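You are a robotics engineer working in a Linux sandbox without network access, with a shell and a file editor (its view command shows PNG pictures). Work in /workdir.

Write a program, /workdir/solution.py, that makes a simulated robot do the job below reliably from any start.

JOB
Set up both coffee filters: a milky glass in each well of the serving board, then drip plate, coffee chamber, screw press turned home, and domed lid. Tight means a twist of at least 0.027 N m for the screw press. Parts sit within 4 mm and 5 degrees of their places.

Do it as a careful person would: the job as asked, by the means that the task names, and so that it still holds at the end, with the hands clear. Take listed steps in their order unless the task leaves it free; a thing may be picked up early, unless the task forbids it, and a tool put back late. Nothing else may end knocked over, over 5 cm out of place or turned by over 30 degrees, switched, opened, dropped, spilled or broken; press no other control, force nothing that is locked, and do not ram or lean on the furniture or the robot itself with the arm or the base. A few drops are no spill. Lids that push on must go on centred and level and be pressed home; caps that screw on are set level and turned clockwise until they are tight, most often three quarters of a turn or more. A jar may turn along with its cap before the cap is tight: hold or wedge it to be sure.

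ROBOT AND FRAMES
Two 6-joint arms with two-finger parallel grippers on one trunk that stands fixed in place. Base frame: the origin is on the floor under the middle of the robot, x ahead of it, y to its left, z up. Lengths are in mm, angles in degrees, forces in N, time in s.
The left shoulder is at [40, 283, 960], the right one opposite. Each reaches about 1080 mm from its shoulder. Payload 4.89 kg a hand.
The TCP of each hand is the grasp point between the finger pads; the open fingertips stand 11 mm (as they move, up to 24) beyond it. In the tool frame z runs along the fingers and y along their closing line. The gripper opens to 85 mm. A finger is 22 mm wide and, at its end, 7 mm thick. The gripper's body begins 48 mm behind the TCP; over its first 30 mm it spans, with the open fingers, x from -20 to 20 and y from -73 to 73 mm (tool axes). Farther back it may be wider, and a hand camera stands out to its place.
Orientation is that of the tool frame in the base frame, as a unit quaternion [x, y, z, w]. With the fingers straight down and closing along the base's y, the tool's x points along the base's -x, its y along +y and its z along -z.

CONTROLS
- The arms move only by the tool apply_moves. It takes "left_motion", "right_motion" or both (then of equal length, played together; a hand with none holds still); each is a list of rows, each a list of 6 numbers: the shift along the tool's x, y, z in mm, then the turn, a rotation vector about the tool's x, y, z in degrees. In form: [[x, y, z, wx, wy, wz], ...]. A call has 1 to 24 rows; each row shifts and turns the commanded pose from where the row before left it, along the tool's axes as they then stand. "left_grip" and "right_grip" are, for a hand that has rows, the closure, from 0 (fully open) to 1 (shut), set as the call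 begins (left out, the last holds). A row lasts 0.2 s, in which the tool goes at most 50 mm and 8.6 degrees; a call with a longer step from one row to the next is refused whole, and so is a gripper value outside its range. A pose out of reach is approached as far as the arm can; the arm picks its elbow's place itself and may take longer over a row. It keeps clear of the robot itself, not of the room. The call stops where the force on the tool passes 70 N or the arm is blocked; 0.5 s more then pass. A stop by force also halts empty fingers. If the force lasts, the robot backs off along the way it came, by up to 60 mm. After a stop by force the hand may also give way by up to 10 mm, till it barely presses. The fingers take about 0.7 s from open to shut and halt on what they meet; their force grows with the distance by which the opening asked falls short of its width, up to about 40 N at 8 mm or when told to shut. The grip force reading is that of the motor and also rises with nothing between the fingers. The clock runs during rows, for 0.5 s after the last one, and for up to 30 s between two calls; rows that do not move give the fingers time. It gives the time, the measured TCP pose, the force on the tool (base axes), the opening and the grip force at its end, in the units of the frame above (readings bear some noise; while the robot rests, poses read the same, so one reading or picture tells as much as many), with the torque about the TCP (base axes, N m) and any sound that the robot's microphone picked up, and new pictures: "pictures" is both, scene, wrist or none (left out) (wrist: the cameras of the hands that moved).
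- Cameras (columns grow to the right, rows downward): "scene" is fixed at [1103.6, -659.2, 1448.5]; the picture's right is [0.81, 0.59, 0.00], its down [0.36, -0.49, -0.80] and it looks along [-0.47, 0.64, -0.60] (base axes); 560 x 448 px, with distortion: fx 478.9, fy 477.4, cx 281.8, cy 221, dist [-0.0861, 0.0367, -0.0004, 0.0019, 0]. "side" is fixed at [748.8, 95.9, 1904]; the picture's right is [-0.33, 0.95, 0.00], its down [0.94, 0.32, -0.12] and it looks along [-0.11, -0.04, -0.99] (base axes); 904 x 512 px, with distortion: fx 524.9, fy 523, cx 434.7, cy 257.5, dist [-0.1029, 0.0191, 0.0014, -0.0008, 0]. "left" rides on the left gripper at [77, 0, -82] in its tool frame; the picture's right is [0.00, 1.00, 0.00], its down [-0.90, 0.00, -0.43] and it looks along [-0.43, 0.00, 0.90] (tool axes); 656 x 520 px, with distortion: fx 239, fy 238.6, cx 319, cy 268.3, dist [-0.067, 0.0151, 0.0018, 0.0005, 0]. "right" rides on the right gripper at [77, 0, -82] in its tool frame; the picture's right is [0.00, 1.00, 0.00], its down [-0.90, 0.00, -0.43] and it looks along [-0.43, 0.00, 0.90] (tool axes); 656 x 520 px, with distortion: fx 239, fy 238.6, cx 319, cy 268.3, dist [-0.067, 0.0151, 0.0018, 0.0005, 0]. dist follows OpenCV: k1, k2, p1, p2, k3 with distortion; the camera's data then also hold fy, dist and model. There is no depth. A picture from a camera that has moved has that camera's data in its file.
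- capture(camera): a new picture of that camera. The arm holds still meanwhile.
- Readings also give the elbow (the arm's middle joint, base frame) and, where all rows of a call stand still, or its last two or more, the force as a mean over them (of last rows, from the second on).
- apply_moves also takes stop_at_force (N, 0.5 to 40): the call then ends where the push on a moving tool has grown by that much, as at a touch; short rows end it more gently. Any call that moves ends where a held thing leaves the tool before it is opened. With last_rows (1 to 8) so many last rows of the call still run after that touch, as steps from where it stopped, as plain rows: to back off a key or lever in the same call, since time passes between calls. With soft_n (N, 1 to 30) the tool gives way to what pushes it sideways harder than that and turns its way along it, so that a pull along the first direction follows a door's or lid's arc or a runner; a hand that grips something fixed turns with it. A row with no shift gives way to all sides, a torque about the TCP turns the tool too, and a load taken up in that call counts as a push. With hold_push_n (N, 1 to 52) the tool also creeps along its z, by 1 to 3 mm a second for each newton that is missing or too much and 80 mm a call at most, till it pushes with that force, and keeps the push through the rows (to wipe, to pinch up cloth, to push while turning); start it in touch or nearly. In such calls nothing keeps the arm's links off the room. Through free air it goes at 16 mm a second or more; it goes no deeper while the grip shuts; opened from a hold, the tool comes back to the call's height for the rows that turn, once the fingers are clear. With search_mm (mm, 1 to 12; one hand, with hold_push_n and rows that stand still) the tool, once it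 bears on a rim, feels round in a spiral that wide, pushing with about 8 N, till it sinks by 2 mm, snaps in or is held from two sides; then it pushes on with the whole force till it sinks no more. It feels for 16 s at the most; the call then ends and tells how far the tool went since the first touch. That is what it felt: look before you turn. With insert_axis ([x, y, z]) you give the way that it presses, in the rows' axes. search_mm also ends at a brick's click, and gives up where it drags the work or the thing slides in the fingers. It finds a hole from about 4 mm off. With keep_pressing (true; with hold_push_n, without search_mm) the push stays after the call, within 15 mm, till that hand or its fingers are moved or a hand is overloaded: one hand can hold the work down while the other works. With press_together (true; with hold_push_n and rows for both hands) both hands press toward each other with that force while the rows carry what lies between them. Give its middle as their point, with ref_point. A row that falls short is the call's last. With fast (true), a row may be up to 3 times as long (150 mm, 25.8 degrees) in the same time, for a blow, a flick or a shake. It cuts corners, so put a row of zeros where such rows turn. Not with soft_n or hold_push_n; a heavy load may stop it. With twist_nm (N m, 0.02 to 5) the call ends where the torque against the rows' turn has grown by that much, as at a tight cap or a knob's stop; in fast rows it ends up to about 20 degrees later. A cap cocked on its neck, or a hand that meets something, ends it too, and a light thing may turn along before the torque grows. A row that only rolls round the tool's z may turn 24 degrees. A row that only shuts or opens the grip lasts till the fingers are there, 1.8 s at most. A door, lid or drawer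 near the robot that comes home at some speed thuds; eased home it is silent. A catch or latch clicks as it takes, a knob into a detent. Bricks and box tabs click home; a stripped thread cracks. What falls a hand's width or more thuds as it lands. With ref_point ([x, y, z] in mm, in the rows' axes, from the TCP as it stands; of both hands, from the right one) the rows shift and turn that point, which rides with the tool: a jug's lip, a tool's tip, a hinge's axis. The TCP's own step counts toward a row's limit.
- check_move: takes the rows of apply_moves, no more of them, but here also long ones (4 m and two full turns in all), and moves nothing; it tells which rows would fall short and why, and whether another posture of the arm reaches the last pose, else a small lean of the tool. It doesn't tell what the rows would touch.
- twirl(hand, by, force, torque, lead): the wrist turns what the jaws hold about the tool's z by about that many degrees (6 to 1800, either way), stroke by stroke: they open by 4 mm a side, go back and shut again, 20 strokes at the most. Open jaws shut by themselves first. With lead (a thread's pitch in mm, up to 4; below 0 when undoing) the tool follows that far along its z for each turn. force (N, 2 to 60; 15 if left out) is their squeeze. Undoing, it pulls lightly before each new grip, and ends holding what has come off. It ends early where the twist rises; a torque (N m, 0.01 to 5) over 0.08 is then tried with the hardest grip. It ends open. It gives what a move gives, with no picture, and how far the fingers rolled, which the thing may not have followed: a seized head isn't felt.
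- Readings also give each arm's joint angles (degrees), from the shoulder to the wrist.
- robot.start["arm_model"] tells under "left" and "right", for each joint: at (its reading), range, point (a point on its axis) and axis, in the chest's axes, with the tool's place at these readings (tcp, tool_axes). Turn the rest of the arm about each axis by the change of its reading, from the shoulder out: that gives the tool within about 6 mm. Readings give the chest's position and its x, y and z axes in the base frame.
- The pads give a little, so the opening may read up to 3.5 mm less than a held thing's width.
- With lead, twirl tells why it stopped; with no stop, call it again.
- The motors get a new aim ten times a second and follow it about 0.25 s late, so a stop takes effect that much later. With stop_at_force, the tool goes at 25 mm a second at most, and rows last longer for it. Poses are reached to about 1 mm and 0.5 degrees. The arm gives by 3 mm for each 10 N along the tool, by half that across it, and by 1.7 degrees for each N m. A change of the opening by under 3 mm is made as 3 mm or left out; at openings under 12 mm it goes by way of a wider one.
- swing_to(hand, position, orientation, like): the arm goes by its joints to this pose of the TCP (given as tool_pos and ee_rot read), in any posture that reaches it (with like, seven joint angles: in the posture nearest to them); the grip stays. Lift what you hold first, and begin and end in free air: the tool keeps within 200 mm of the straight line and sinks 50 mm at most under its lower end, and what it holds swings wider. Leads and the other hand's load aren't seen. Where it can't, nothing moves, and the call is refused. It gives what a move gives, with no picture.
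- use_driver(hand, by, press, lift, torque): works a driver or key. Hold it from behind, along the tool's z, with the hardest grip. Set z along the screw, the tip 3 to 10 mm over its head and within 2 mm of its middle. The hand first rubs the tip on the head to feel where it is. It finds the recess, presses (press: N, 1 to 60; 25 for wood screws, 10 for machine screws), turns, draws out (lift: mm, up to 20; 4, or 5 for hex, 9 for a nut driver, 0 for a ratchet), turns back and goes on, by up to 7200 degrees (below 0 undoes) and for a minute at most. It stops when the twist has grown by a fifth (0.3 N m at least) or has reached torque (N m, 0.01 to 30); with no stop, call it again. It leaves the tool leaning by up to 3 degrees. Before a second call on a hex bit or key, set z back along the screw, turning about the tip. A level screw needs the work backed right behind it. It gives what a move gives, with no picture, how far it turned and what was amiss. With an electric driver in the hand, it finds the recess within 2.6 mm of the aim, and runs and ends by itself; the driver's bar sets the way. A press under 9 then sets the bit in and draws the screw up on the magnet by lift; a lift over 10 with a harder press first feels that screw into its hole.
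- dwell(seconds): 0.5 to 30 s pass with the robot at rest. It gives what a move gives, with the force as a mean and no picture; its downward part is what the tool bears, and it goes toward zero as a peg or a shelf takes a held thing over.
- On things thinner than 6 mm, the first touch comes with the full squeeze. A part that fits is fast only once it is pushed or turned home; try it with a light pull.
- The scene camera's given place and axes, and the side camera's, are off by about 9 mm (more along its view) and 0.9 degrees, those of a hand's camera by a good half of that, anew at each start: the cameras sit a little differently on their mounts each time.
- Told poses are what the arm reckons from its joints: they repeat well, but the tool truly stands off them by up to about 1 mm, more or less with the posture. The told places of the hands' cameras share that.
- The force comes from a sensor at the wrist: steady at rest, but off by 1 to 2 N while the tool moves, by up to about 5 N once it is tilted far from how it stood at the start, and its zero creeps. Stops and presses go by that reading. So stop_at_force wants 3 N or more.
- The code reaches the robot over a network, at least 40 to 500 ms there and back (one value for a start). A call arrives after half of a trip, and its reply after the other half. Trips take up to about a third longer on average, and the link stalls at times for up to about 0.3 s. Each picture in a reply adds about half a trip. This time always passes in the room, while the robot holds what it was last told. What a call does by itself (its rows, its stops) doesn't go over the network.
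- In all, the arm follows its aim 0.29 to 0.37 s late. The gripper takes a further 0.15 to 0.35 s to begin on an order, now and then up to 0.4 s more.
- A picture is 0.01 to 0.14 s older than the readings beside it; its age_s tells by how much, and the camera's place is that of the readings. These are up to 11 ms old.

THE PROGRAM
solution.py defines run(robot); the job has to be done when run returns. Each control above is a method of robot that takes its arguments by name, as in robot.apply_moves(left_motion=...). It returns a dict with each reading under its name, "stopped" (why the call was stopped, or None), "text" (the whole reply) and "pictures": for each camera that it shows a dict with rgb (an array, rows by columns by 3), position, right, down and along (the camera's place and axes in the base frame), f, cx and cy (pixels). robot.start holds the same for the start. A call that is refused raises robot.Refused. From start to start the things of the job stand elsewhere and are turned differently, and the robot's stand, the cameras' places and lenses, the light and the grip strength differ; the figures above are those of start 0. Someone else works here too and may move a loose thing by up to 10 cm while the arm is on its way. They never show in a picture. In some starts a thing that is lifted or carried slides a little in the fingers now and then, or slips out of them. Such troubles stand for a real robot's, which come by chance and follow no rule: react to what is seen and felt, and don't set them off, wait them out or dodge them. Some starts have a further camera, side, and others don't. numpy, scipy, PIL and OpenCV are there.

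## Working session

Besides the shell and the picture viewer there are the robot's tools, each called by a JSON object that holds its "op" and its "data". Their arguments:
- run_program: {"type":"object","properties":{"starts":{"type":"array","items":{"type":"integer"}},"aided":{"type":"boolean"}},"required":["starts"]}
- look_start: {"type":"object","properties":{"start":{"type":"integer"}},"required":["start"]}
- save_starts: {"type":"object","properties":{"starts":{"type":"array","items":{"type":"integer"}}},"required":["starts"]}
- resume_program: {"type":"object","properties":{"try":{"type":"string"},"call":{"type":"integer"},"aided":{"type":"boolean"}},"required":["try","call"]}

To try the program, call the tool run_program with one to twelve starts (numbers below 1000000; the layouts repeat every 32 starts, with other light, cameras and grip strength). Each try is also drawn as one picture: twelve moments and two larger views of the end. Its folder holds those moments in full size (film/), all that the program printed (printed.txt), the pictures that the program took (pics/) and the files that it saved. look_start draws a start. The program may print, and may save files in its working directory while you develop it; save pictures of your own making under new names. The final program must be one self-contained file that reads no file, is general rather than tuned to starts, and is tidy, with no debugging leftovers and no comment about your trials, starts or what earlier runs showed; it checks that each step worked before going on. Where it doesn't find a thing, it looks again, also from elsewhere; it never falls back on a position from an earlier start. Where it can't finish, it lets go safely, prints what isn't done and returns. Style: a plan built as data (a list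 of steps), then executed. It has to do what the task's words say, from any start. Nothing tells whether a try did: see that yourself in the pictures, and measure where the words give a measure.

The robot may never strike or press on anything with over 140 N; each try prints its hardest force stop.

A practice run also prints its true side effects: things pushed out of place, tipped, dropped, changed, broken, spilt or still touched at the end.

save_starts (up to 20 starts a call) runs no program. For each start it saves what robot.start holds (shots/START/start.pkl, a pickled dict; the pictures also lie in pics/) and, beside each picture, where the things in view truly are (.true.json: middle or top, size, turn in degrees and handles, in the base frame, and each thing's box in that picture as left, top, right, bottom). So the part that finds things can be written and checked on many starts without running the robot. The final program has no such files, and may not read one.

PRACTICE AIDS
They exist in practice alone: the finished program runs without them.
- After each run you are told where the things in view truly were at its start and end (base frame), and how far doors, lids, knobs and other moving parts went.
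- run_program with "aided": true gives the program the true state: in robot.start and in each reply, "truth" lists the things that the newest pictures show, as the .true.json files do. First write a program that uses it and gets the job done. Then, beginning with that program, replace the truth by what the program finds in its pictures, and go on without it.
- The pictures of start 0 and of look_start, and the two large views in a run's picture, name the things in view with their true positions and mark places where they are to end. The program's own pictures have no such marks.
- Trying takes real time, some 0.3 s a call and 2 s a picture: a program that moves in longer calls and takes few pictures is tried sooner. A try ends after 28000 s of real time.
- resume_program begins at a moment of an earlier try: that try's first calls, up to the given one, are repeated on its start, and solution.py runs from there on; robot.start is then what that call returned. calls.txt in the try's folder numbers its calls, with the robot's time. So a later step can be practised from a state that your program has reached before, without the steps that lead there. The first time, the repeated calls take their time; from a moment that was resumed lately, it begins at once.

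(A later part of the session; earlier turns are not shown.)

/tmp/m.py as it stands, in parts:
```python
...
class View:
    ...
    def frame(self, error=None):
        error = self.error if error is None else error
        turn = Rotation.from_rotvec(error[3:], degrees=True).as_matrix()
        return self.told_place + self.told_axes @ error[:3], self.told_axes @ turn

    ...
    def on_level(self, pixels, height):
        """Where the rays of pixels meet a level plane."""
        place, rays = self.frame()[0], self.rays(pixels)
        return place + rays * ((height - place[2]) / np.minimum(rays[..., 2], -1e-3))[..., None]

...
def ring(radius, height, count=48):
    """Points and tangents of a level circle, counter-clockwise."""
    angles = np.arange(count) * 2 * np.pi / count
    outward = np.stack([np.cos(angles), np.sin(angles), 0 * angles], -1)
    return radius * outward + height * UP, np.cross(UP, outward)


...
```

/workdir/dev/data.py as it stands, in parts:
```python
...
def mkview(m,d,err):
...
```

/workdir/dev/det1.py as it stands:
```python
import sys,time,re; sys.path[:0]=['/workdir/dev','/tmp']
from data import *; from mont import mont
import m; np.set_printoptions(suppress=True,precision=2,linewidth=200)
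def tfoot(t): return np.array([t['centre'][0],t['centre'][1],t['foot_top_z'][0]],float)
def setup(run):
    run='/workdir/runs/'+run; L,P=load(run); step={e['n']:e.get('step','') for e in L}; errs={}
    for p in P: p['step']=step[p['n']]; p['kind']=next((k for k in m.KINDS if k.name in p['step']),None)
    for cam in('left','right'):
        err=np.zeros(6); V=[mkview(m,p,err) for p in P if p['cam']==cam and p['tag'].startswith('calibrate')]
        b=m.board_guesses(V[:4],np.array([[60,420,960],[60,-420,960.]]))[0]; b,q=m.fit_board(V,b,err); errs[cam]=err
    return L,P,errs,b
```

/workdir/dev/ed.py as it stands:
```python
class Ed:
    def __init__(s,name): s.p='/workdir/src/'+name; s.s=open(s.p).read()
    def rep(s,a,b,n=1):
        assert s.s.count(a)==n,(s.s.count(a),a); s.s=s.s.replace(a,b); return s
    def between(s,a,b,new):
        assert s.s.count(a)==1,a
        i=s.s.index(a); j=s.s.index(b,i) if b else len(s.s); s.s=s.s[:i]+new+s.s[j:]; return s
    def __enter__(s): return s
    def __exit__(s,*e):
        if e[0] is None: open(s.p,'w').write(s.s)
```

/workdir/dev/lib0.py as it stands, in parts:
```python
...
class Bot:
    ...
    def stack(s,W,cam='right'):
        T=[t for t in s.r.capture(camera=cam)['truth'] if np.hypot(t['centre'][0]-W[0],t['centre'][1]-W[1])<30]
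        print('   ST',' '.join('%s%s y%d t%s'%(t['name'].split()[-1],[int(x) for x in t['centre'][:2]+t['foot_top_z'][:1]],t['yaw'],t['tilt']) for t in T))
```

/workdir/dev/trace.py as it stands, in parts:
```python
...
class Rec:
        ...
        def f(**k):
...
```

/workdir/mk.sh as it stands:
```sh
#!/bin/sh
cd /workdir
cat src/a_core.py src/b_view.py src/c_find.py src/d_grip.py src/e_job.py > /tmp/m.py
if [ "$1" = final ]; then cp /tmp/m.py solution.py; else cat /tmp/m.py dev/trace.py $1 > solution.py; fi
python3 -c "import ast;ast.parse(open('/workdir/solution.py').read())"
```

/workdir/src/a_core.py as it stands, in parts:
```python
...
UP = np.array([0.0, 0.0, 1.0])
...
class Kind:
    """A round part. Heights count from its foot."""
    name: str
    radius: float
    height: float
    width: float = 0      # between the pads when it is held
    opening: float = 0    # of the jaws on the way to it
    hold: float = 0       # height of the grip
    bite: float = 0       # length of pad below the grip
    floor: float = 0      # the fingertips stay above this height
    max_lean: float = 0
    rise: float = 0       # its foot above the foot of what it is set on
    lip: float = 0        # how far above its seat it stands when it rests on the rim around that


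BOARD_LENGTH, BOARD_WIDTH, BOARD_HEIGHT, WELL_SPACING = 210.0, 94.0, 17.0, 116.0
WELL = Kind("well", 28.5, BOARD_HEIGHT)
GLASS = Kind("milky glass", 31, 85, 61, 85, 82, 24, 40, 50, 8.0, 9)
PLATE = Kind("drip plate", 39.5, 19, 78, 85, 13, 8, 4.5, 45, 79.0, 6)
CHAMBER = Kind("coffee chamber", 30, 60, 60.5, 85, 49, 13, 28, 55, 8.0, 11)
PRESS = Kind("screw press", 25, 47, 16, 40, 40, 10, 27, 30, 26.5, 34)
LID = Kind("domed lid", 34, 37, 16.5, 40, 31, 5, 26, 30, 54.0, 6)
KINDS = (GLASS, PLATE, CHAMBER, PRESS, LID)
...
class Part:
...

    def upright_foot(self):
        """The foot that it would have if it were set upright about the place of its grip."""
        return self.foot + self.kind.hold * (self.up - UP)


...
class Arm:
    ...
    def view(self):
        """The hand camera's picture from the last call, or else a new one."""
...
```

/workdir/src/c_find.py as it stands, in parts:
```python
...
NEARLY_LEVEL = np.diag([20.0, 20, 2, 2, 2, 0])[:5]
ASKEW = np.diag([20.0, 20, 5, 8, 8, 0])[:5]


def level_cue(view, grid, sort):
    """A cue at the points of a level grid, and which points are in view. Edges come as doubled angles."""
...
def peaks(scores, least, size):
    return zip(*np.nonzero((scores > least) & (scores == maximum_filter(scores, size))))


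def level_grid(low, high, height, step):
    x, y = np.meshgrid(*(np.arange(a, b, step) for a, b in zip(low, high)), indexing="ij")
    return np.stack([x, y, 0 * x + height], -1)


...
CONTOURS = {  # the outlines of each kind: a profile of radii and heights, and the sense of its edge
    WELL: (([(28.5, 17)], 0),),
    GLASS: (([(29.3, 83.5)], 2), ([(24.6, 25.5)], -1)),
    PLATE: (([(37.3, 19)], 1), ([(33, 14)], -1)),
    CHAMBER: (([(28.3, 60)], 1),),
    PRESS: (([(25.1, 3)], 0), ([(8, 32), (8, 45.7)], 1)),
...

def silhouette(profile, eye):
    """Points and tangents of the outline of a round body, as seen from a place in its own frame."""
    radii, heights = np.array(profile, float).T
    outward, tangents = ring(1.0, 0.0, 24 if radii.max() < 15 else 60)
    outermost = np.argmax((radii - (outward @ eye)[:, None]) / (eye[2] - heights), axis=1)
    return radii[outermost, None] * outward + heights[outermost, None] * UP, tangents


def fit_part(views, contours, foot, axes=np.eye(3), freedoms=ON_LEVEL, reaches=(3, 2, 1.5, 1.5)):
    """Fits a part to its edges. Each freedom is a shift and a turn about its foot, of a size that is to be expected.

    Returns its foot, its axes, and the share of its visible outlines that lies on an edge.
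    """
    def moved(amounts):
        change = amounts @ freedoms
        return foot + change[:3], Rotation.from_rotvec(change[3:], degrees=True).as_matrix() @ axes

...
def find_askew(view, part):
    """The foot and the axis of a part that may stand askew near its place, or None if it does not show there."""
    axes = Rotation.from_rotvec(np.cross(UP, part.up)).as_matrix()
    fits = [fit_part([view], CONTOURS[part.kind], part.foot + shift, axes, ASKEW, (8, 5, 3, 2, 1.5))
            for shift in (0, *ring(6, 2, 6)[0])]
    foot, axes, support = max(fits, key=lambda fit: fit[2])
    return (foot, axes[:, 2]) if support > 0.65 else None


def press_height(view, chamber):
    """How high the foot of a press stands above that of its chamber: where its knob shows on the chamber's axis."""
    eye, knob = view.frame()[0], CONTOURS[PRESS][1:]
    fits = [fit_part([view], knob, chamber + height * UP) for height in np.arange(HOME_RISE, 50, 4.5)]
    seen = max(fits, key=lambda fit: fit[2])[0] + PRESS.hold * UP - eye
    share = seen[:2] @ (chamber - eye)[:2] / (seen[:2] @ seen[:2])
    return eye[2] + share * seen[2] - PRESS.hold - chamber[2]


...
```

View /workdir/v/a.png

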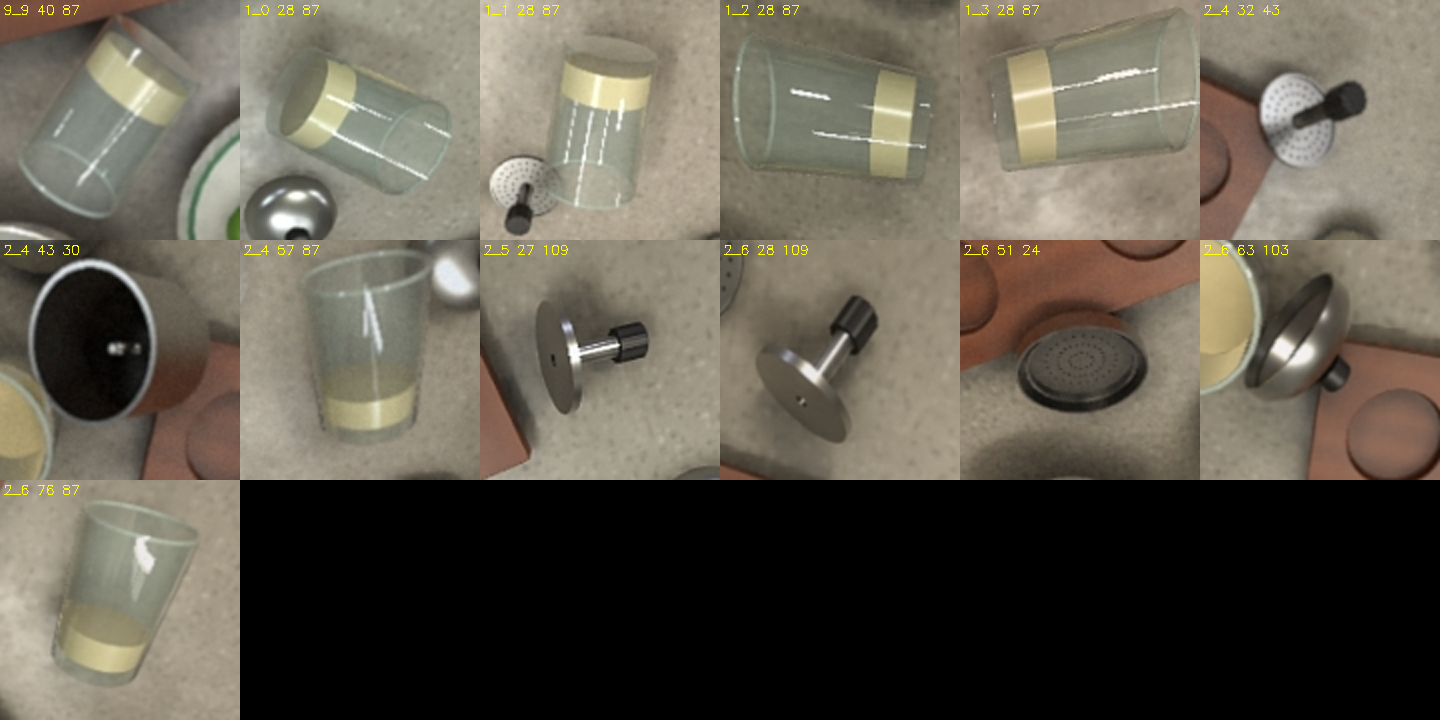

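```bash
cd /workdir; cp -r src /tmp/src_020; cat > /tmp/e2.py <<'E'
import sys; sys.path[:0]=['dev']
from ed import Ed
with Ed('c_find.py') as e:
    e.between('def silhouette(','def fit_part','''BODIES = {  # the outlines of each kind that show when it has fallen over
    GLASS: (([(29.3, 83.5)], 2), ([(23.7, 9), (24.6, 25.5)], -1), ([(26, 0), (30.5, 85)], 0)),
    PLATE: CONTOURS[PLATE],
    CHAMBER: (([(28.3, 60)], 0), ([(28, 0), (29.5, 60)], 0)),
    PRESS: (([(25, 0), (25, 3)], 0), CONTOURS[PRESS][1]),
    LID: CONTOURS[LID],
}


def surface(profile):
    """Points all round a body with a profile of radii and heights."""
    radii, heights = np.array(profile, float).T
    return (radii[:, None, None] * ring(1.0, 0.0, 60)[0] + heights[:, None, None] * UP).reshape(-1, 3)


def silhouette(profile, eye):
    """Points and tangents of the outline of a round body, counter-clockwise as seen from a place in its own frame."""
    points = surface(profile)
    local = (points - eye) @ axes_along(eye - points.mean(0))
    flat = local[:, :2] / -local[:, 2:]
    hull = cv2.convexHull(flat.astype(np.float32) * 1000, returnPoints=False)[:, 0]
    hull = np.r_[hull, hull[0]]
    way = np.r_[0, np.cumsum(np.linalg.norm(np.diff(flat[hull], axis=0), axis=1))]
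    count = 24 if points[:, 0].max() < 15 else 60
    along = lambda shares: np.stack([np.interp(shares / count * way[-1], way, column) for column in points[hull].T], -1)
    tangents = np.diff(along(np.arange(count + 1)), axis=0)
    return along(np.arange(count) + 0.5), tangents / np.linalg.norm(tangents, axis=1, keepdims=True)


def axes_along(up):
    """Axes, as columns, whose third lies along a direction."""
    tilt, turn = np.arctan2(np.hypot(*up[:2]), up[2]), np.arctan2(up[1], up[0])
    return Rotation.from_rotvec([-tilt * np.sin(turn), tilt * np.cos(turn), 0]).as_matrix()


''')
    e.rep('''    axes = Rotation.from_rotvec(np.cross(UP, part.up)).as_matrix()
    fits = [fit_part([view], CONTOURS[part.kind], part.foot + shift, axes, ASKEW''','''    fits = [fit_part([view], CONTOURS[part.kind], part.foot + shift, axes_along(part.up), ASKEW''')
    e.rep('''def press_height(''','''def resting_poses(kind, levels):
    """The axes of a part tilted every way, and the height of its foot when it rests so on one of some levels."""
    body = np.vstack([surface(profile) for profile, _ in BODIES[kind]])
    for tilt in np.radians(np.arange(0, kind.max_tilt, 11)):
        for turn in np.linspace(0, 2 * np.pi, int(30 * np.sin(tilt)) + 1, endpoint=False):
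            axes = axes_along(np.array([np.sin(tilt) * np.cos(turn), np.sin(tilt) * np.sin(turn), np.cos(tilt)]))
            for level in levels:
                yield axes, level - np.min(body @ axes[2])


def fallen_scores(view, kind, poses, grid, margin):
    """How well each outline of a part shows for each pose, with its middle at every other inner point of a grid."""
    step, turns, heights = grid[1, 0, 0] - grid[0, 0, 0], 8, np.arange(0, 125, 3.0)
    cue = np.array([level_cue(view, grid + height * UP, "ring")[0] for height in heights], np.complex64)
    shown = [maximum_filter((cue / np.complex64(np.exp(2j * np.pi * turn / turns))).real, (1, 3, 3)) for turn in range(turns)]
    eye, centre = view.frame()[0], grid[len(grid) // 2, grid.shape[1] // 2]
    scores = np.zeros((len(poses), len(BODIES[kind]), *grid[margin:-margin:2, margin:-margin:2, 0].shape), np.float32)
    for (axes, height), sheets in zip(poses, scores):
        foot = np.r_[centre[:2] - kind.height / 2 * axes[:2, 2], height]
        for (profile, _), sheet in zip(BODIES[kind], sheets):
            points, tangents = (item[::2] @ axes.T for item in silhouette(profile, (eye - foot) @ axes))
            rays = foot + points - eye
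            level = tangents - rays * tangents[:, 2:] / rays[:, 2:]
            bins = np.round(np.arctan2(level[:, 0], -level[:, 1]) / np.pi * turns).astype(int) % turns
            cells = np.round((foot + points - centre) / [step, step, 3]).astype(int)
            for turn, (i, j, k) in zip(bins, cells):
                sheet += shown[turn][k, margin + i:i - margin:2, margin + j:j - margin:2] / len(cells)
    return scores


def find_fallen(views, kind, middle, reach, levels, others):
    """A part that lies or stands in any way within reach of a place, apart from some others, or None."""
    margin, poses = 30, list(resting_poses(kind, levels))
    grid = level_grid(middle[:2] - reach - 2 * margin, middle[:2] + reach + 2 * margin, min(levels), 2.0)
    scores = sum(fallen_scores(view, kind, poses, grid, margin) for view in views)
    scores = np.mean(np.log(np.maximum(scores / len(views), 0.01)), axis=1)
    middles = grid[margin:-margin:2, margin:-margin:2]
    for other in others:
        scores[:, np.linalg.norm((middles - other.middle())[..., :2], axis=-1) < 25] = -9
    best, fits = scores.max(0), []
    for i, j in sorted(peaks(best, -9, 3), key=lambda index: -best[index])[:12]:
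        for number in np.argsort(-scores[:, i, j])[:3]:
            axes, height = poses[number]
            foot = np.r_[middles[i, j, :2] - kind.height / 2 * axes[:2, 2], height]
            fits.append(fit_part(views, BODIES[kind], foot, axes, ANY_WAY, (6, 4, 3, 2, 1.5)) + (np.exp(best[i, j]),))
    return sorted(fits, key=lambda fit: -fit[2])


def press_height(''')
    e.rep('''ASKEW = np.diag([20.0, 20, 5, 8, 8, 0])[:5]
''','''ASKEW = np.diag([20.0, 20, 5, 8, 8, 0])[:5]
ANY_WAY = np.diag([20.0, 20, 10, 10, 10, 10])
''')
with Ed('a_core.py') as e:
    e.rep('''when it rests on the rim around that
''','''when it rests on the rim around that
    max_tilt: float = 0   # at which it may come to rest after a fall
''')
    e.rep('50, 8.0, 9)','50, 8.0, 9, 100)').rep('79.0, 6)','79.0, 6, 50)').rep('55, 8.0, 11)','55, 8.0, 11, 105)').rep('26.5, 34)','26.5, 34, 125)').rep('54.0, 6)','54.0, 6, 145)')
    e.rep('''    def upright_foot(self):''','''    def middle(self):
        return self.foot + self.kind.height / 2 * self.up

    def upright_foot(self):''')
E
python3 /tmp/e2.py; ./mk.sh; cat > dev/fallen.py <<'E'
import sys; sys.path[:0]=['/workdir/dev']
from det1 import *
import itertools
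RUNS=['019_start9','021_start0','021_start1','021_start2','021_start3','022_start4','022_start5','022_start6']
def cases(runs=RUNS):
    for run in runs:
        L,P,errs,b=setup(run)
        Q=[p for p in P if p['tag'].endswith('look_at/look_from') and p['n']>20 and p['kind']]
        for step,G in itertools.groupby(Q,key=lambda p:p['step']):
            G=list(G)[:4]; k=G[0]['kind']; V=[mkview(m,p,errs[p['cam']]) for p in G]
            mid=np.mean([v.on_level([v.centre+[0,-55]],800)[0] for v in V],axis=0)
            T={(t['name'],tuple(np.round(np.array(t['centre'])/25))):t for p in G for t in p['truth']}.values()
            t=min([t for t in T if t['name']==k.name],key=lambda t:np.linalg.norm(t['centre']-mid)-t['tilt'])
            others=[m.Part(kk,tfoot(o)) for o in T for kk in m.KINDS if o['name']==kk.name and np.linalg.norm(np.array(o['centre'])-t['centre'])>20]
            yield run,k,V,mid,t,others,b
if __name__=='__main__':
    for run,k,V,mid,t,others,b in cases():
        t0=time.time(); F=m.find_fallen(V,k,mid,150,(b[2],b[2]+17),others)
        def d(f): c=f[0]+k.height/2*f[1][:,2]; return np.linalg.norm(c-t['centre']),c-t['centre'],np.degrees(np.arccos(f[1][2,2]))
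        e=d(F[0]); wrong=[f for f in F if d(f)[0]>8 or abs(d(f)[2]-t['tilt'])>12][:1]; right=[f for f in F if not(d(f)[0]>8 or abs(d(f)[2]-t['tilt'])>12)]
        print(run,k.name,'tilt',t['tilt'],'-> %.0f'%e[2],e[1],'sup %.2f coarse %.2f'%F[0][2:],'n right',len(right),'| wrong',['%.0fmm %.0fdeg sup %.2f coarse %.2f'%(d(f)[0],d(f)[2],*f[2:]) for f in wrong],'%.0fs'%(time.time()-t0),flush=True)
E
python3 dev/fallen.py
```

```text
019_start9 milky glass tilt 87 -> 87 [-0.4   0.66  0.16] sup 0.78 coarse 0.62 n right 1 | wrong ['139mm 40deg sup 0.41 coarse 0.53'] 10s
021_start0 milky glass tilt 87 -> 84 [18.03 -3.87 10.67] sup 0.34 coarse 0.54 n right 0 | wrong ['21mm 84deg sup 0.34 coarse 0.54'] 10s
021_start1 milky glass tilt 87 -> 87 [ 2.05 -1.23 -0.63] sup 0.59 coarse 0.48 n right 1 | wrong ['11mm 87deg sup 0.41 coarse 0.48'] 10s
021_start2 milky glass tilt 87 -> 86 [ 1.77 -0.95 -1.99] sup 0.78 coarse 0.59 n right 3 | wrong ['166mm 73deg sup 0.36 coarse 0.44'] 10s
021_start3 milky glass tilt 87 -> 87 [ 0.08  0.6  -0.58] sup 0.71 coarse 0.53 n right 3 | wrong ['164mm 43deg sup 0.36 coarse 0.57'] 10s
022_start4 screw press tilt 43 -> 42 [-0.78  0.68 -0.38] sup 0.78 coarse 0.80 n right 3 | wrong ['120mm 124deg sup 0.57 coarse 0.51'] 8s
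022_start4 coffee chamber tilt 30 -> 30 [0.01 1.56 0.27] sup 0.79 coarse 0.85 n right 3 | wrong ['73mm 13deg sup 0.54 coarse 0.58'] 8s
022_start4 milky glass tilt 87 -> 87 [-0.24  0.09 -0.84] sup 0.73 coarse 0.63 n right 3 | wrong ['138mm 53deg sup 0.44 coarse 0.66'] 10s
022_start5 screw press tilt 109 -> 110 [ 0.27  0.8  -0.42] sup 0.89 coarse 0.75 n right 3 | wrong ['45mm 74deg sup 0.66 coarse 0.49'] 8s
022_start5 coffee chamber tilt 0 -> 1 [-1.63  0.87 -1.12] sup 0.74 coarse 0.90 n right 6 | wrong ['6mm 14deg sup 0.55 coarse 0.80'] 8s
022_start6 screw press tilt 109 -> 110 [-0.72 -0.53 -1.81] sup 0.84 coarse 0.74 n right 3 | wrong ['80mm 107deg sup 0.55 coarse 0.53'] 8s
022_start6 coffee chamber tilt 0 -> 2 [-1.74 -0.65 -0.83] sup 0.77 coarse 0.88 n right 4 | wrong ['91mm 11deg sup 0.58 coarse 0.59'] 8s
022_start6 drip plate tilt 24 -> 24 [-0.75  0.38 -1.56] sup 0.81 coarse 0.76 n right 6 | wrong ['169mm 29deg sup 0.43 coarse 0.66'] 6s
022_start6 domed lid tilt 103 -> 104 [-0.17 -0.59 -0.15] sup 0.71 coarse 0.68 n right 1 | wrong ['125mm 73deg sup 0.52 coarse 0.48'] 9s
022_start6 milky glass tilt 87 -> 87 [-0.45 -1.37 -0.67] sup 0.72 coarse 0.68 n right 2 | wrong ['166mm 4deg sup 0.46 coarse 0.57'] 10s
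```

```bash
cd /workdir; cat > /tmp/e3.py <<'E'
import sys; sys.path[:0]=['dev']
from ed import Ed
with Ed('c_find.py') as e:
    e.rep('''    LID: CONTOURS[LID],
}
''','''    LID: CONTOURS[LID],
}
PATCHES = {GLASS: ("milk", 18), PRESS: ("dark", 39), LID: ("dark", 31)}    # what shows at a height on the axis
''')
    e.between('def fallen_scores','def press_height','''def fallen_scores(view, kind, poses, grid, margin):
    """How well each outline and patch of a part shows in each pose, with its middle at every other inner grid point."""
    step, layers = grid[1, 0, 0] - grid[0, 0, 0], grid + np.arange(0, 125, 3.0)[:, None, None, None] * UP
    sort, patch_height = PATCHES.get(kind, ("dark", None))
    edges, patches = (np.array([level_cue(view, layer, name)[0] for layer in layers]) for name in ("ring", sort))
    edges = [maximum_filter(np.float32((edges * np.exp(-2j * np.pi * turn / 8)).real), (1, 3, 3)) for turn in range(8)]
    eye, centre = view.frame()[0], grid[len(grid) // 2, grid.shape[1] // 2]

    def sheet(volume, point):
        i, j, k = np.round((point - centre) / [step, step, 3]).astype(int)
        return volume[k, margin + i:i - margin:2, margin + j:j - margin:2]

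    for axes, height in poses:
        foot = np.r_[centre[:2] - kind.height / 2 * axes[:2, 2], height]
        sheets = [0.1 + sheet(patches, foot + patch_height * axes[:, 2])] if patch_height else []
        for profile, _ in BODIES[kind]:
            points, tangents = (item[::2] @ axes.T for item in silhouette(profile, (eye - foot) @ axes))
            rays = foot + points - eye
            level = tangents - rays * tangents[:, 2:] / rays[:, 2:]
            turns = np.round(np.arctan2(level[:, 0], -level[:, 1]) / np.pi * 8).astype(int) % 8
            sheets.append(sum(sheet(edges[turn], foot + point) for turn, point in zip(turns, points)) / len(points))
        yield sheets


def find_fallen(views, kind, middle, reach, levels, others):
    """A part that lies or stands in any way within reach of a place, apart from some others, or None."""
    margin, poses = 30, list(resting_poses(kind, levels))
    grid = level_grid(middle[:2] - reach - 2 * margin, middle[:2] + reach + 2 * margin, min(levels), 2.0)
    scores = sum(np.array(list(fallen_scores(view, kind, poses, grid, margin)), np.float32) for view in views)
    scores = np.mean(np.log(np.maximum(scores / len(views), 0.01)), axis=1)
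    middles = grid[margin:-margin:2, margin:-margin:2]
    for other in others:
        scores[:, np.linalg.norm((middles - other.middle())[..., :2], axis=-1) < 25] = -9
    best, fits = scores.max(0), []
    for i, j in sorted(peaks(best, -9, 3), key=lambda index: -best[index])[:10]:
        for number in np.argsort(-scores[:, i, j])[:4]:
            axes, height = poses[number]
            foot = np.r_[middles[i, j, :2] - kind.height / 2 * axes[:2, 2], height]
            fits.append(fit_part(views, BODIES[kind], foot, axes, ANY_WAY, (6, 4, 3, 2, 1.5)) + (np.exp(best[i, j]),))
    return sorted(fits, key=lambda fit: -fit[2])


''')
E
python3 /tmp/e3.py; ./mk.sh; python3 dev/fallen.py
```

```text
019_start9 milky glass tilt 87 -> 87 [-0.4   0.66  0.16] sup 0.78 coarse 0.71 n right 1 | wrong ['141mm 86deg sup 0.37 coarse 0.60'] 12s
021_start0 milky glass tilt 87 -> 87 [ 0.42  0.01 -1.04] sup 0.59 coarse 0.58 n right 4 | wrong ['19mm 53deg sup 0.40 coarse 0.53'] 12s
021_start1 milky glass tilt 87 -> 87 [ 1.88 -1.26 -0.28] sup 0.60 coarse 0.53 n right 1 | wrong ['12mm 96deg sup 0.42 coarse 0.53'] 12s
021_start2 milky glass tilt 87 -> 86 [ 1.75 -0.92 -1.94] sup 0.78 coarse 0.69 n right 4 | wrong ['74mm 66deg sup 0.31 coarse 0.51'] 12s
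021_start3 milky glass tilt 87 -> 87 [ 0.08  0.6  -0.58] sup 0.71 coarse 0.63 n right 5 | wrong ['148mm 39deg sup 0.38 coarse 0.59'] 12s
022_start4 screw press tilt 43 -> 42 [-0.74  0.74 -0.5 ] sup 0.79 coarse 0.87 n right 4 | wrong ['131mm 71deg sup 0.47 coarse 0.62'] 9s
022_start4 coffee chamber tilt 30 -> 30 [-0.    1.59  0.31] sup 0.81 coarse 0.85 n right 4 | wrong ['73mm 13deg sup 0.54 coarse 0.58'] 8s
022_start4 milky glass tilt 87 -> 87 [-0.25  0.08 -0.8 ] sup 0.73 coarse 0.68 n right 4 | wrong ['139mm 52deg sup 0.45 coarse 0.73'] 12s
022_start5 screw press tilt 109 -> 110 [ 0.25  0.82 -0.37] sup 0.90 coarse 0.82 n right 4 | wrong ['108mm 81deg sup 0.57 coarse 0.70'] 8s
022_start5 coffee chamber tilt 0 -> 1 [-1.63  0.87 -1.12] sup 0.74 coarse 0.90 n right 9 | wrong ['6mm 14deg sup 0.55 coarse 0.80'] 8s
022_start6 screw press tilt 109 -> 110 [-0.72 -0.53 -1.81] sup 0.84 coarse 0.79 n right 4 | wrong ['31mm 114deg sup 0.46 coarse 0.56'] 8s
022_start6 coffee chamber tilt 0 -> 2 [-1.74 -0.65 -0.83] sup 0.77 coarse 0.88 n right 5 | wrong ['91mm 11deg sup 0.58 coarse 0.59'] 8s
022_start6 drip plate tilt 24 -> 24 [-0.75  0.38 -1.56] sup 0.81 coarse 0.76 n right 8 | wrong ['112mm 33deg sup 0.44 coarse 0.61'] 7s
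022_start6 domed lid tilt 103 -> 104 [-0.17 -0.59 -0.15] sup 0.71 coarse 0.73 n right 1 | wrong ['4mm 85deg sup 0.53 coarse 0.73'] 9s
022_start6 milky glass tilt 87 -> 87 [-0.46 -1.39 -0.6 ] sup 0.73 coarse 0.70 n right 4 | wrong ['167mm 64deg sup 0.41 coarse 0.66'] 11s
```

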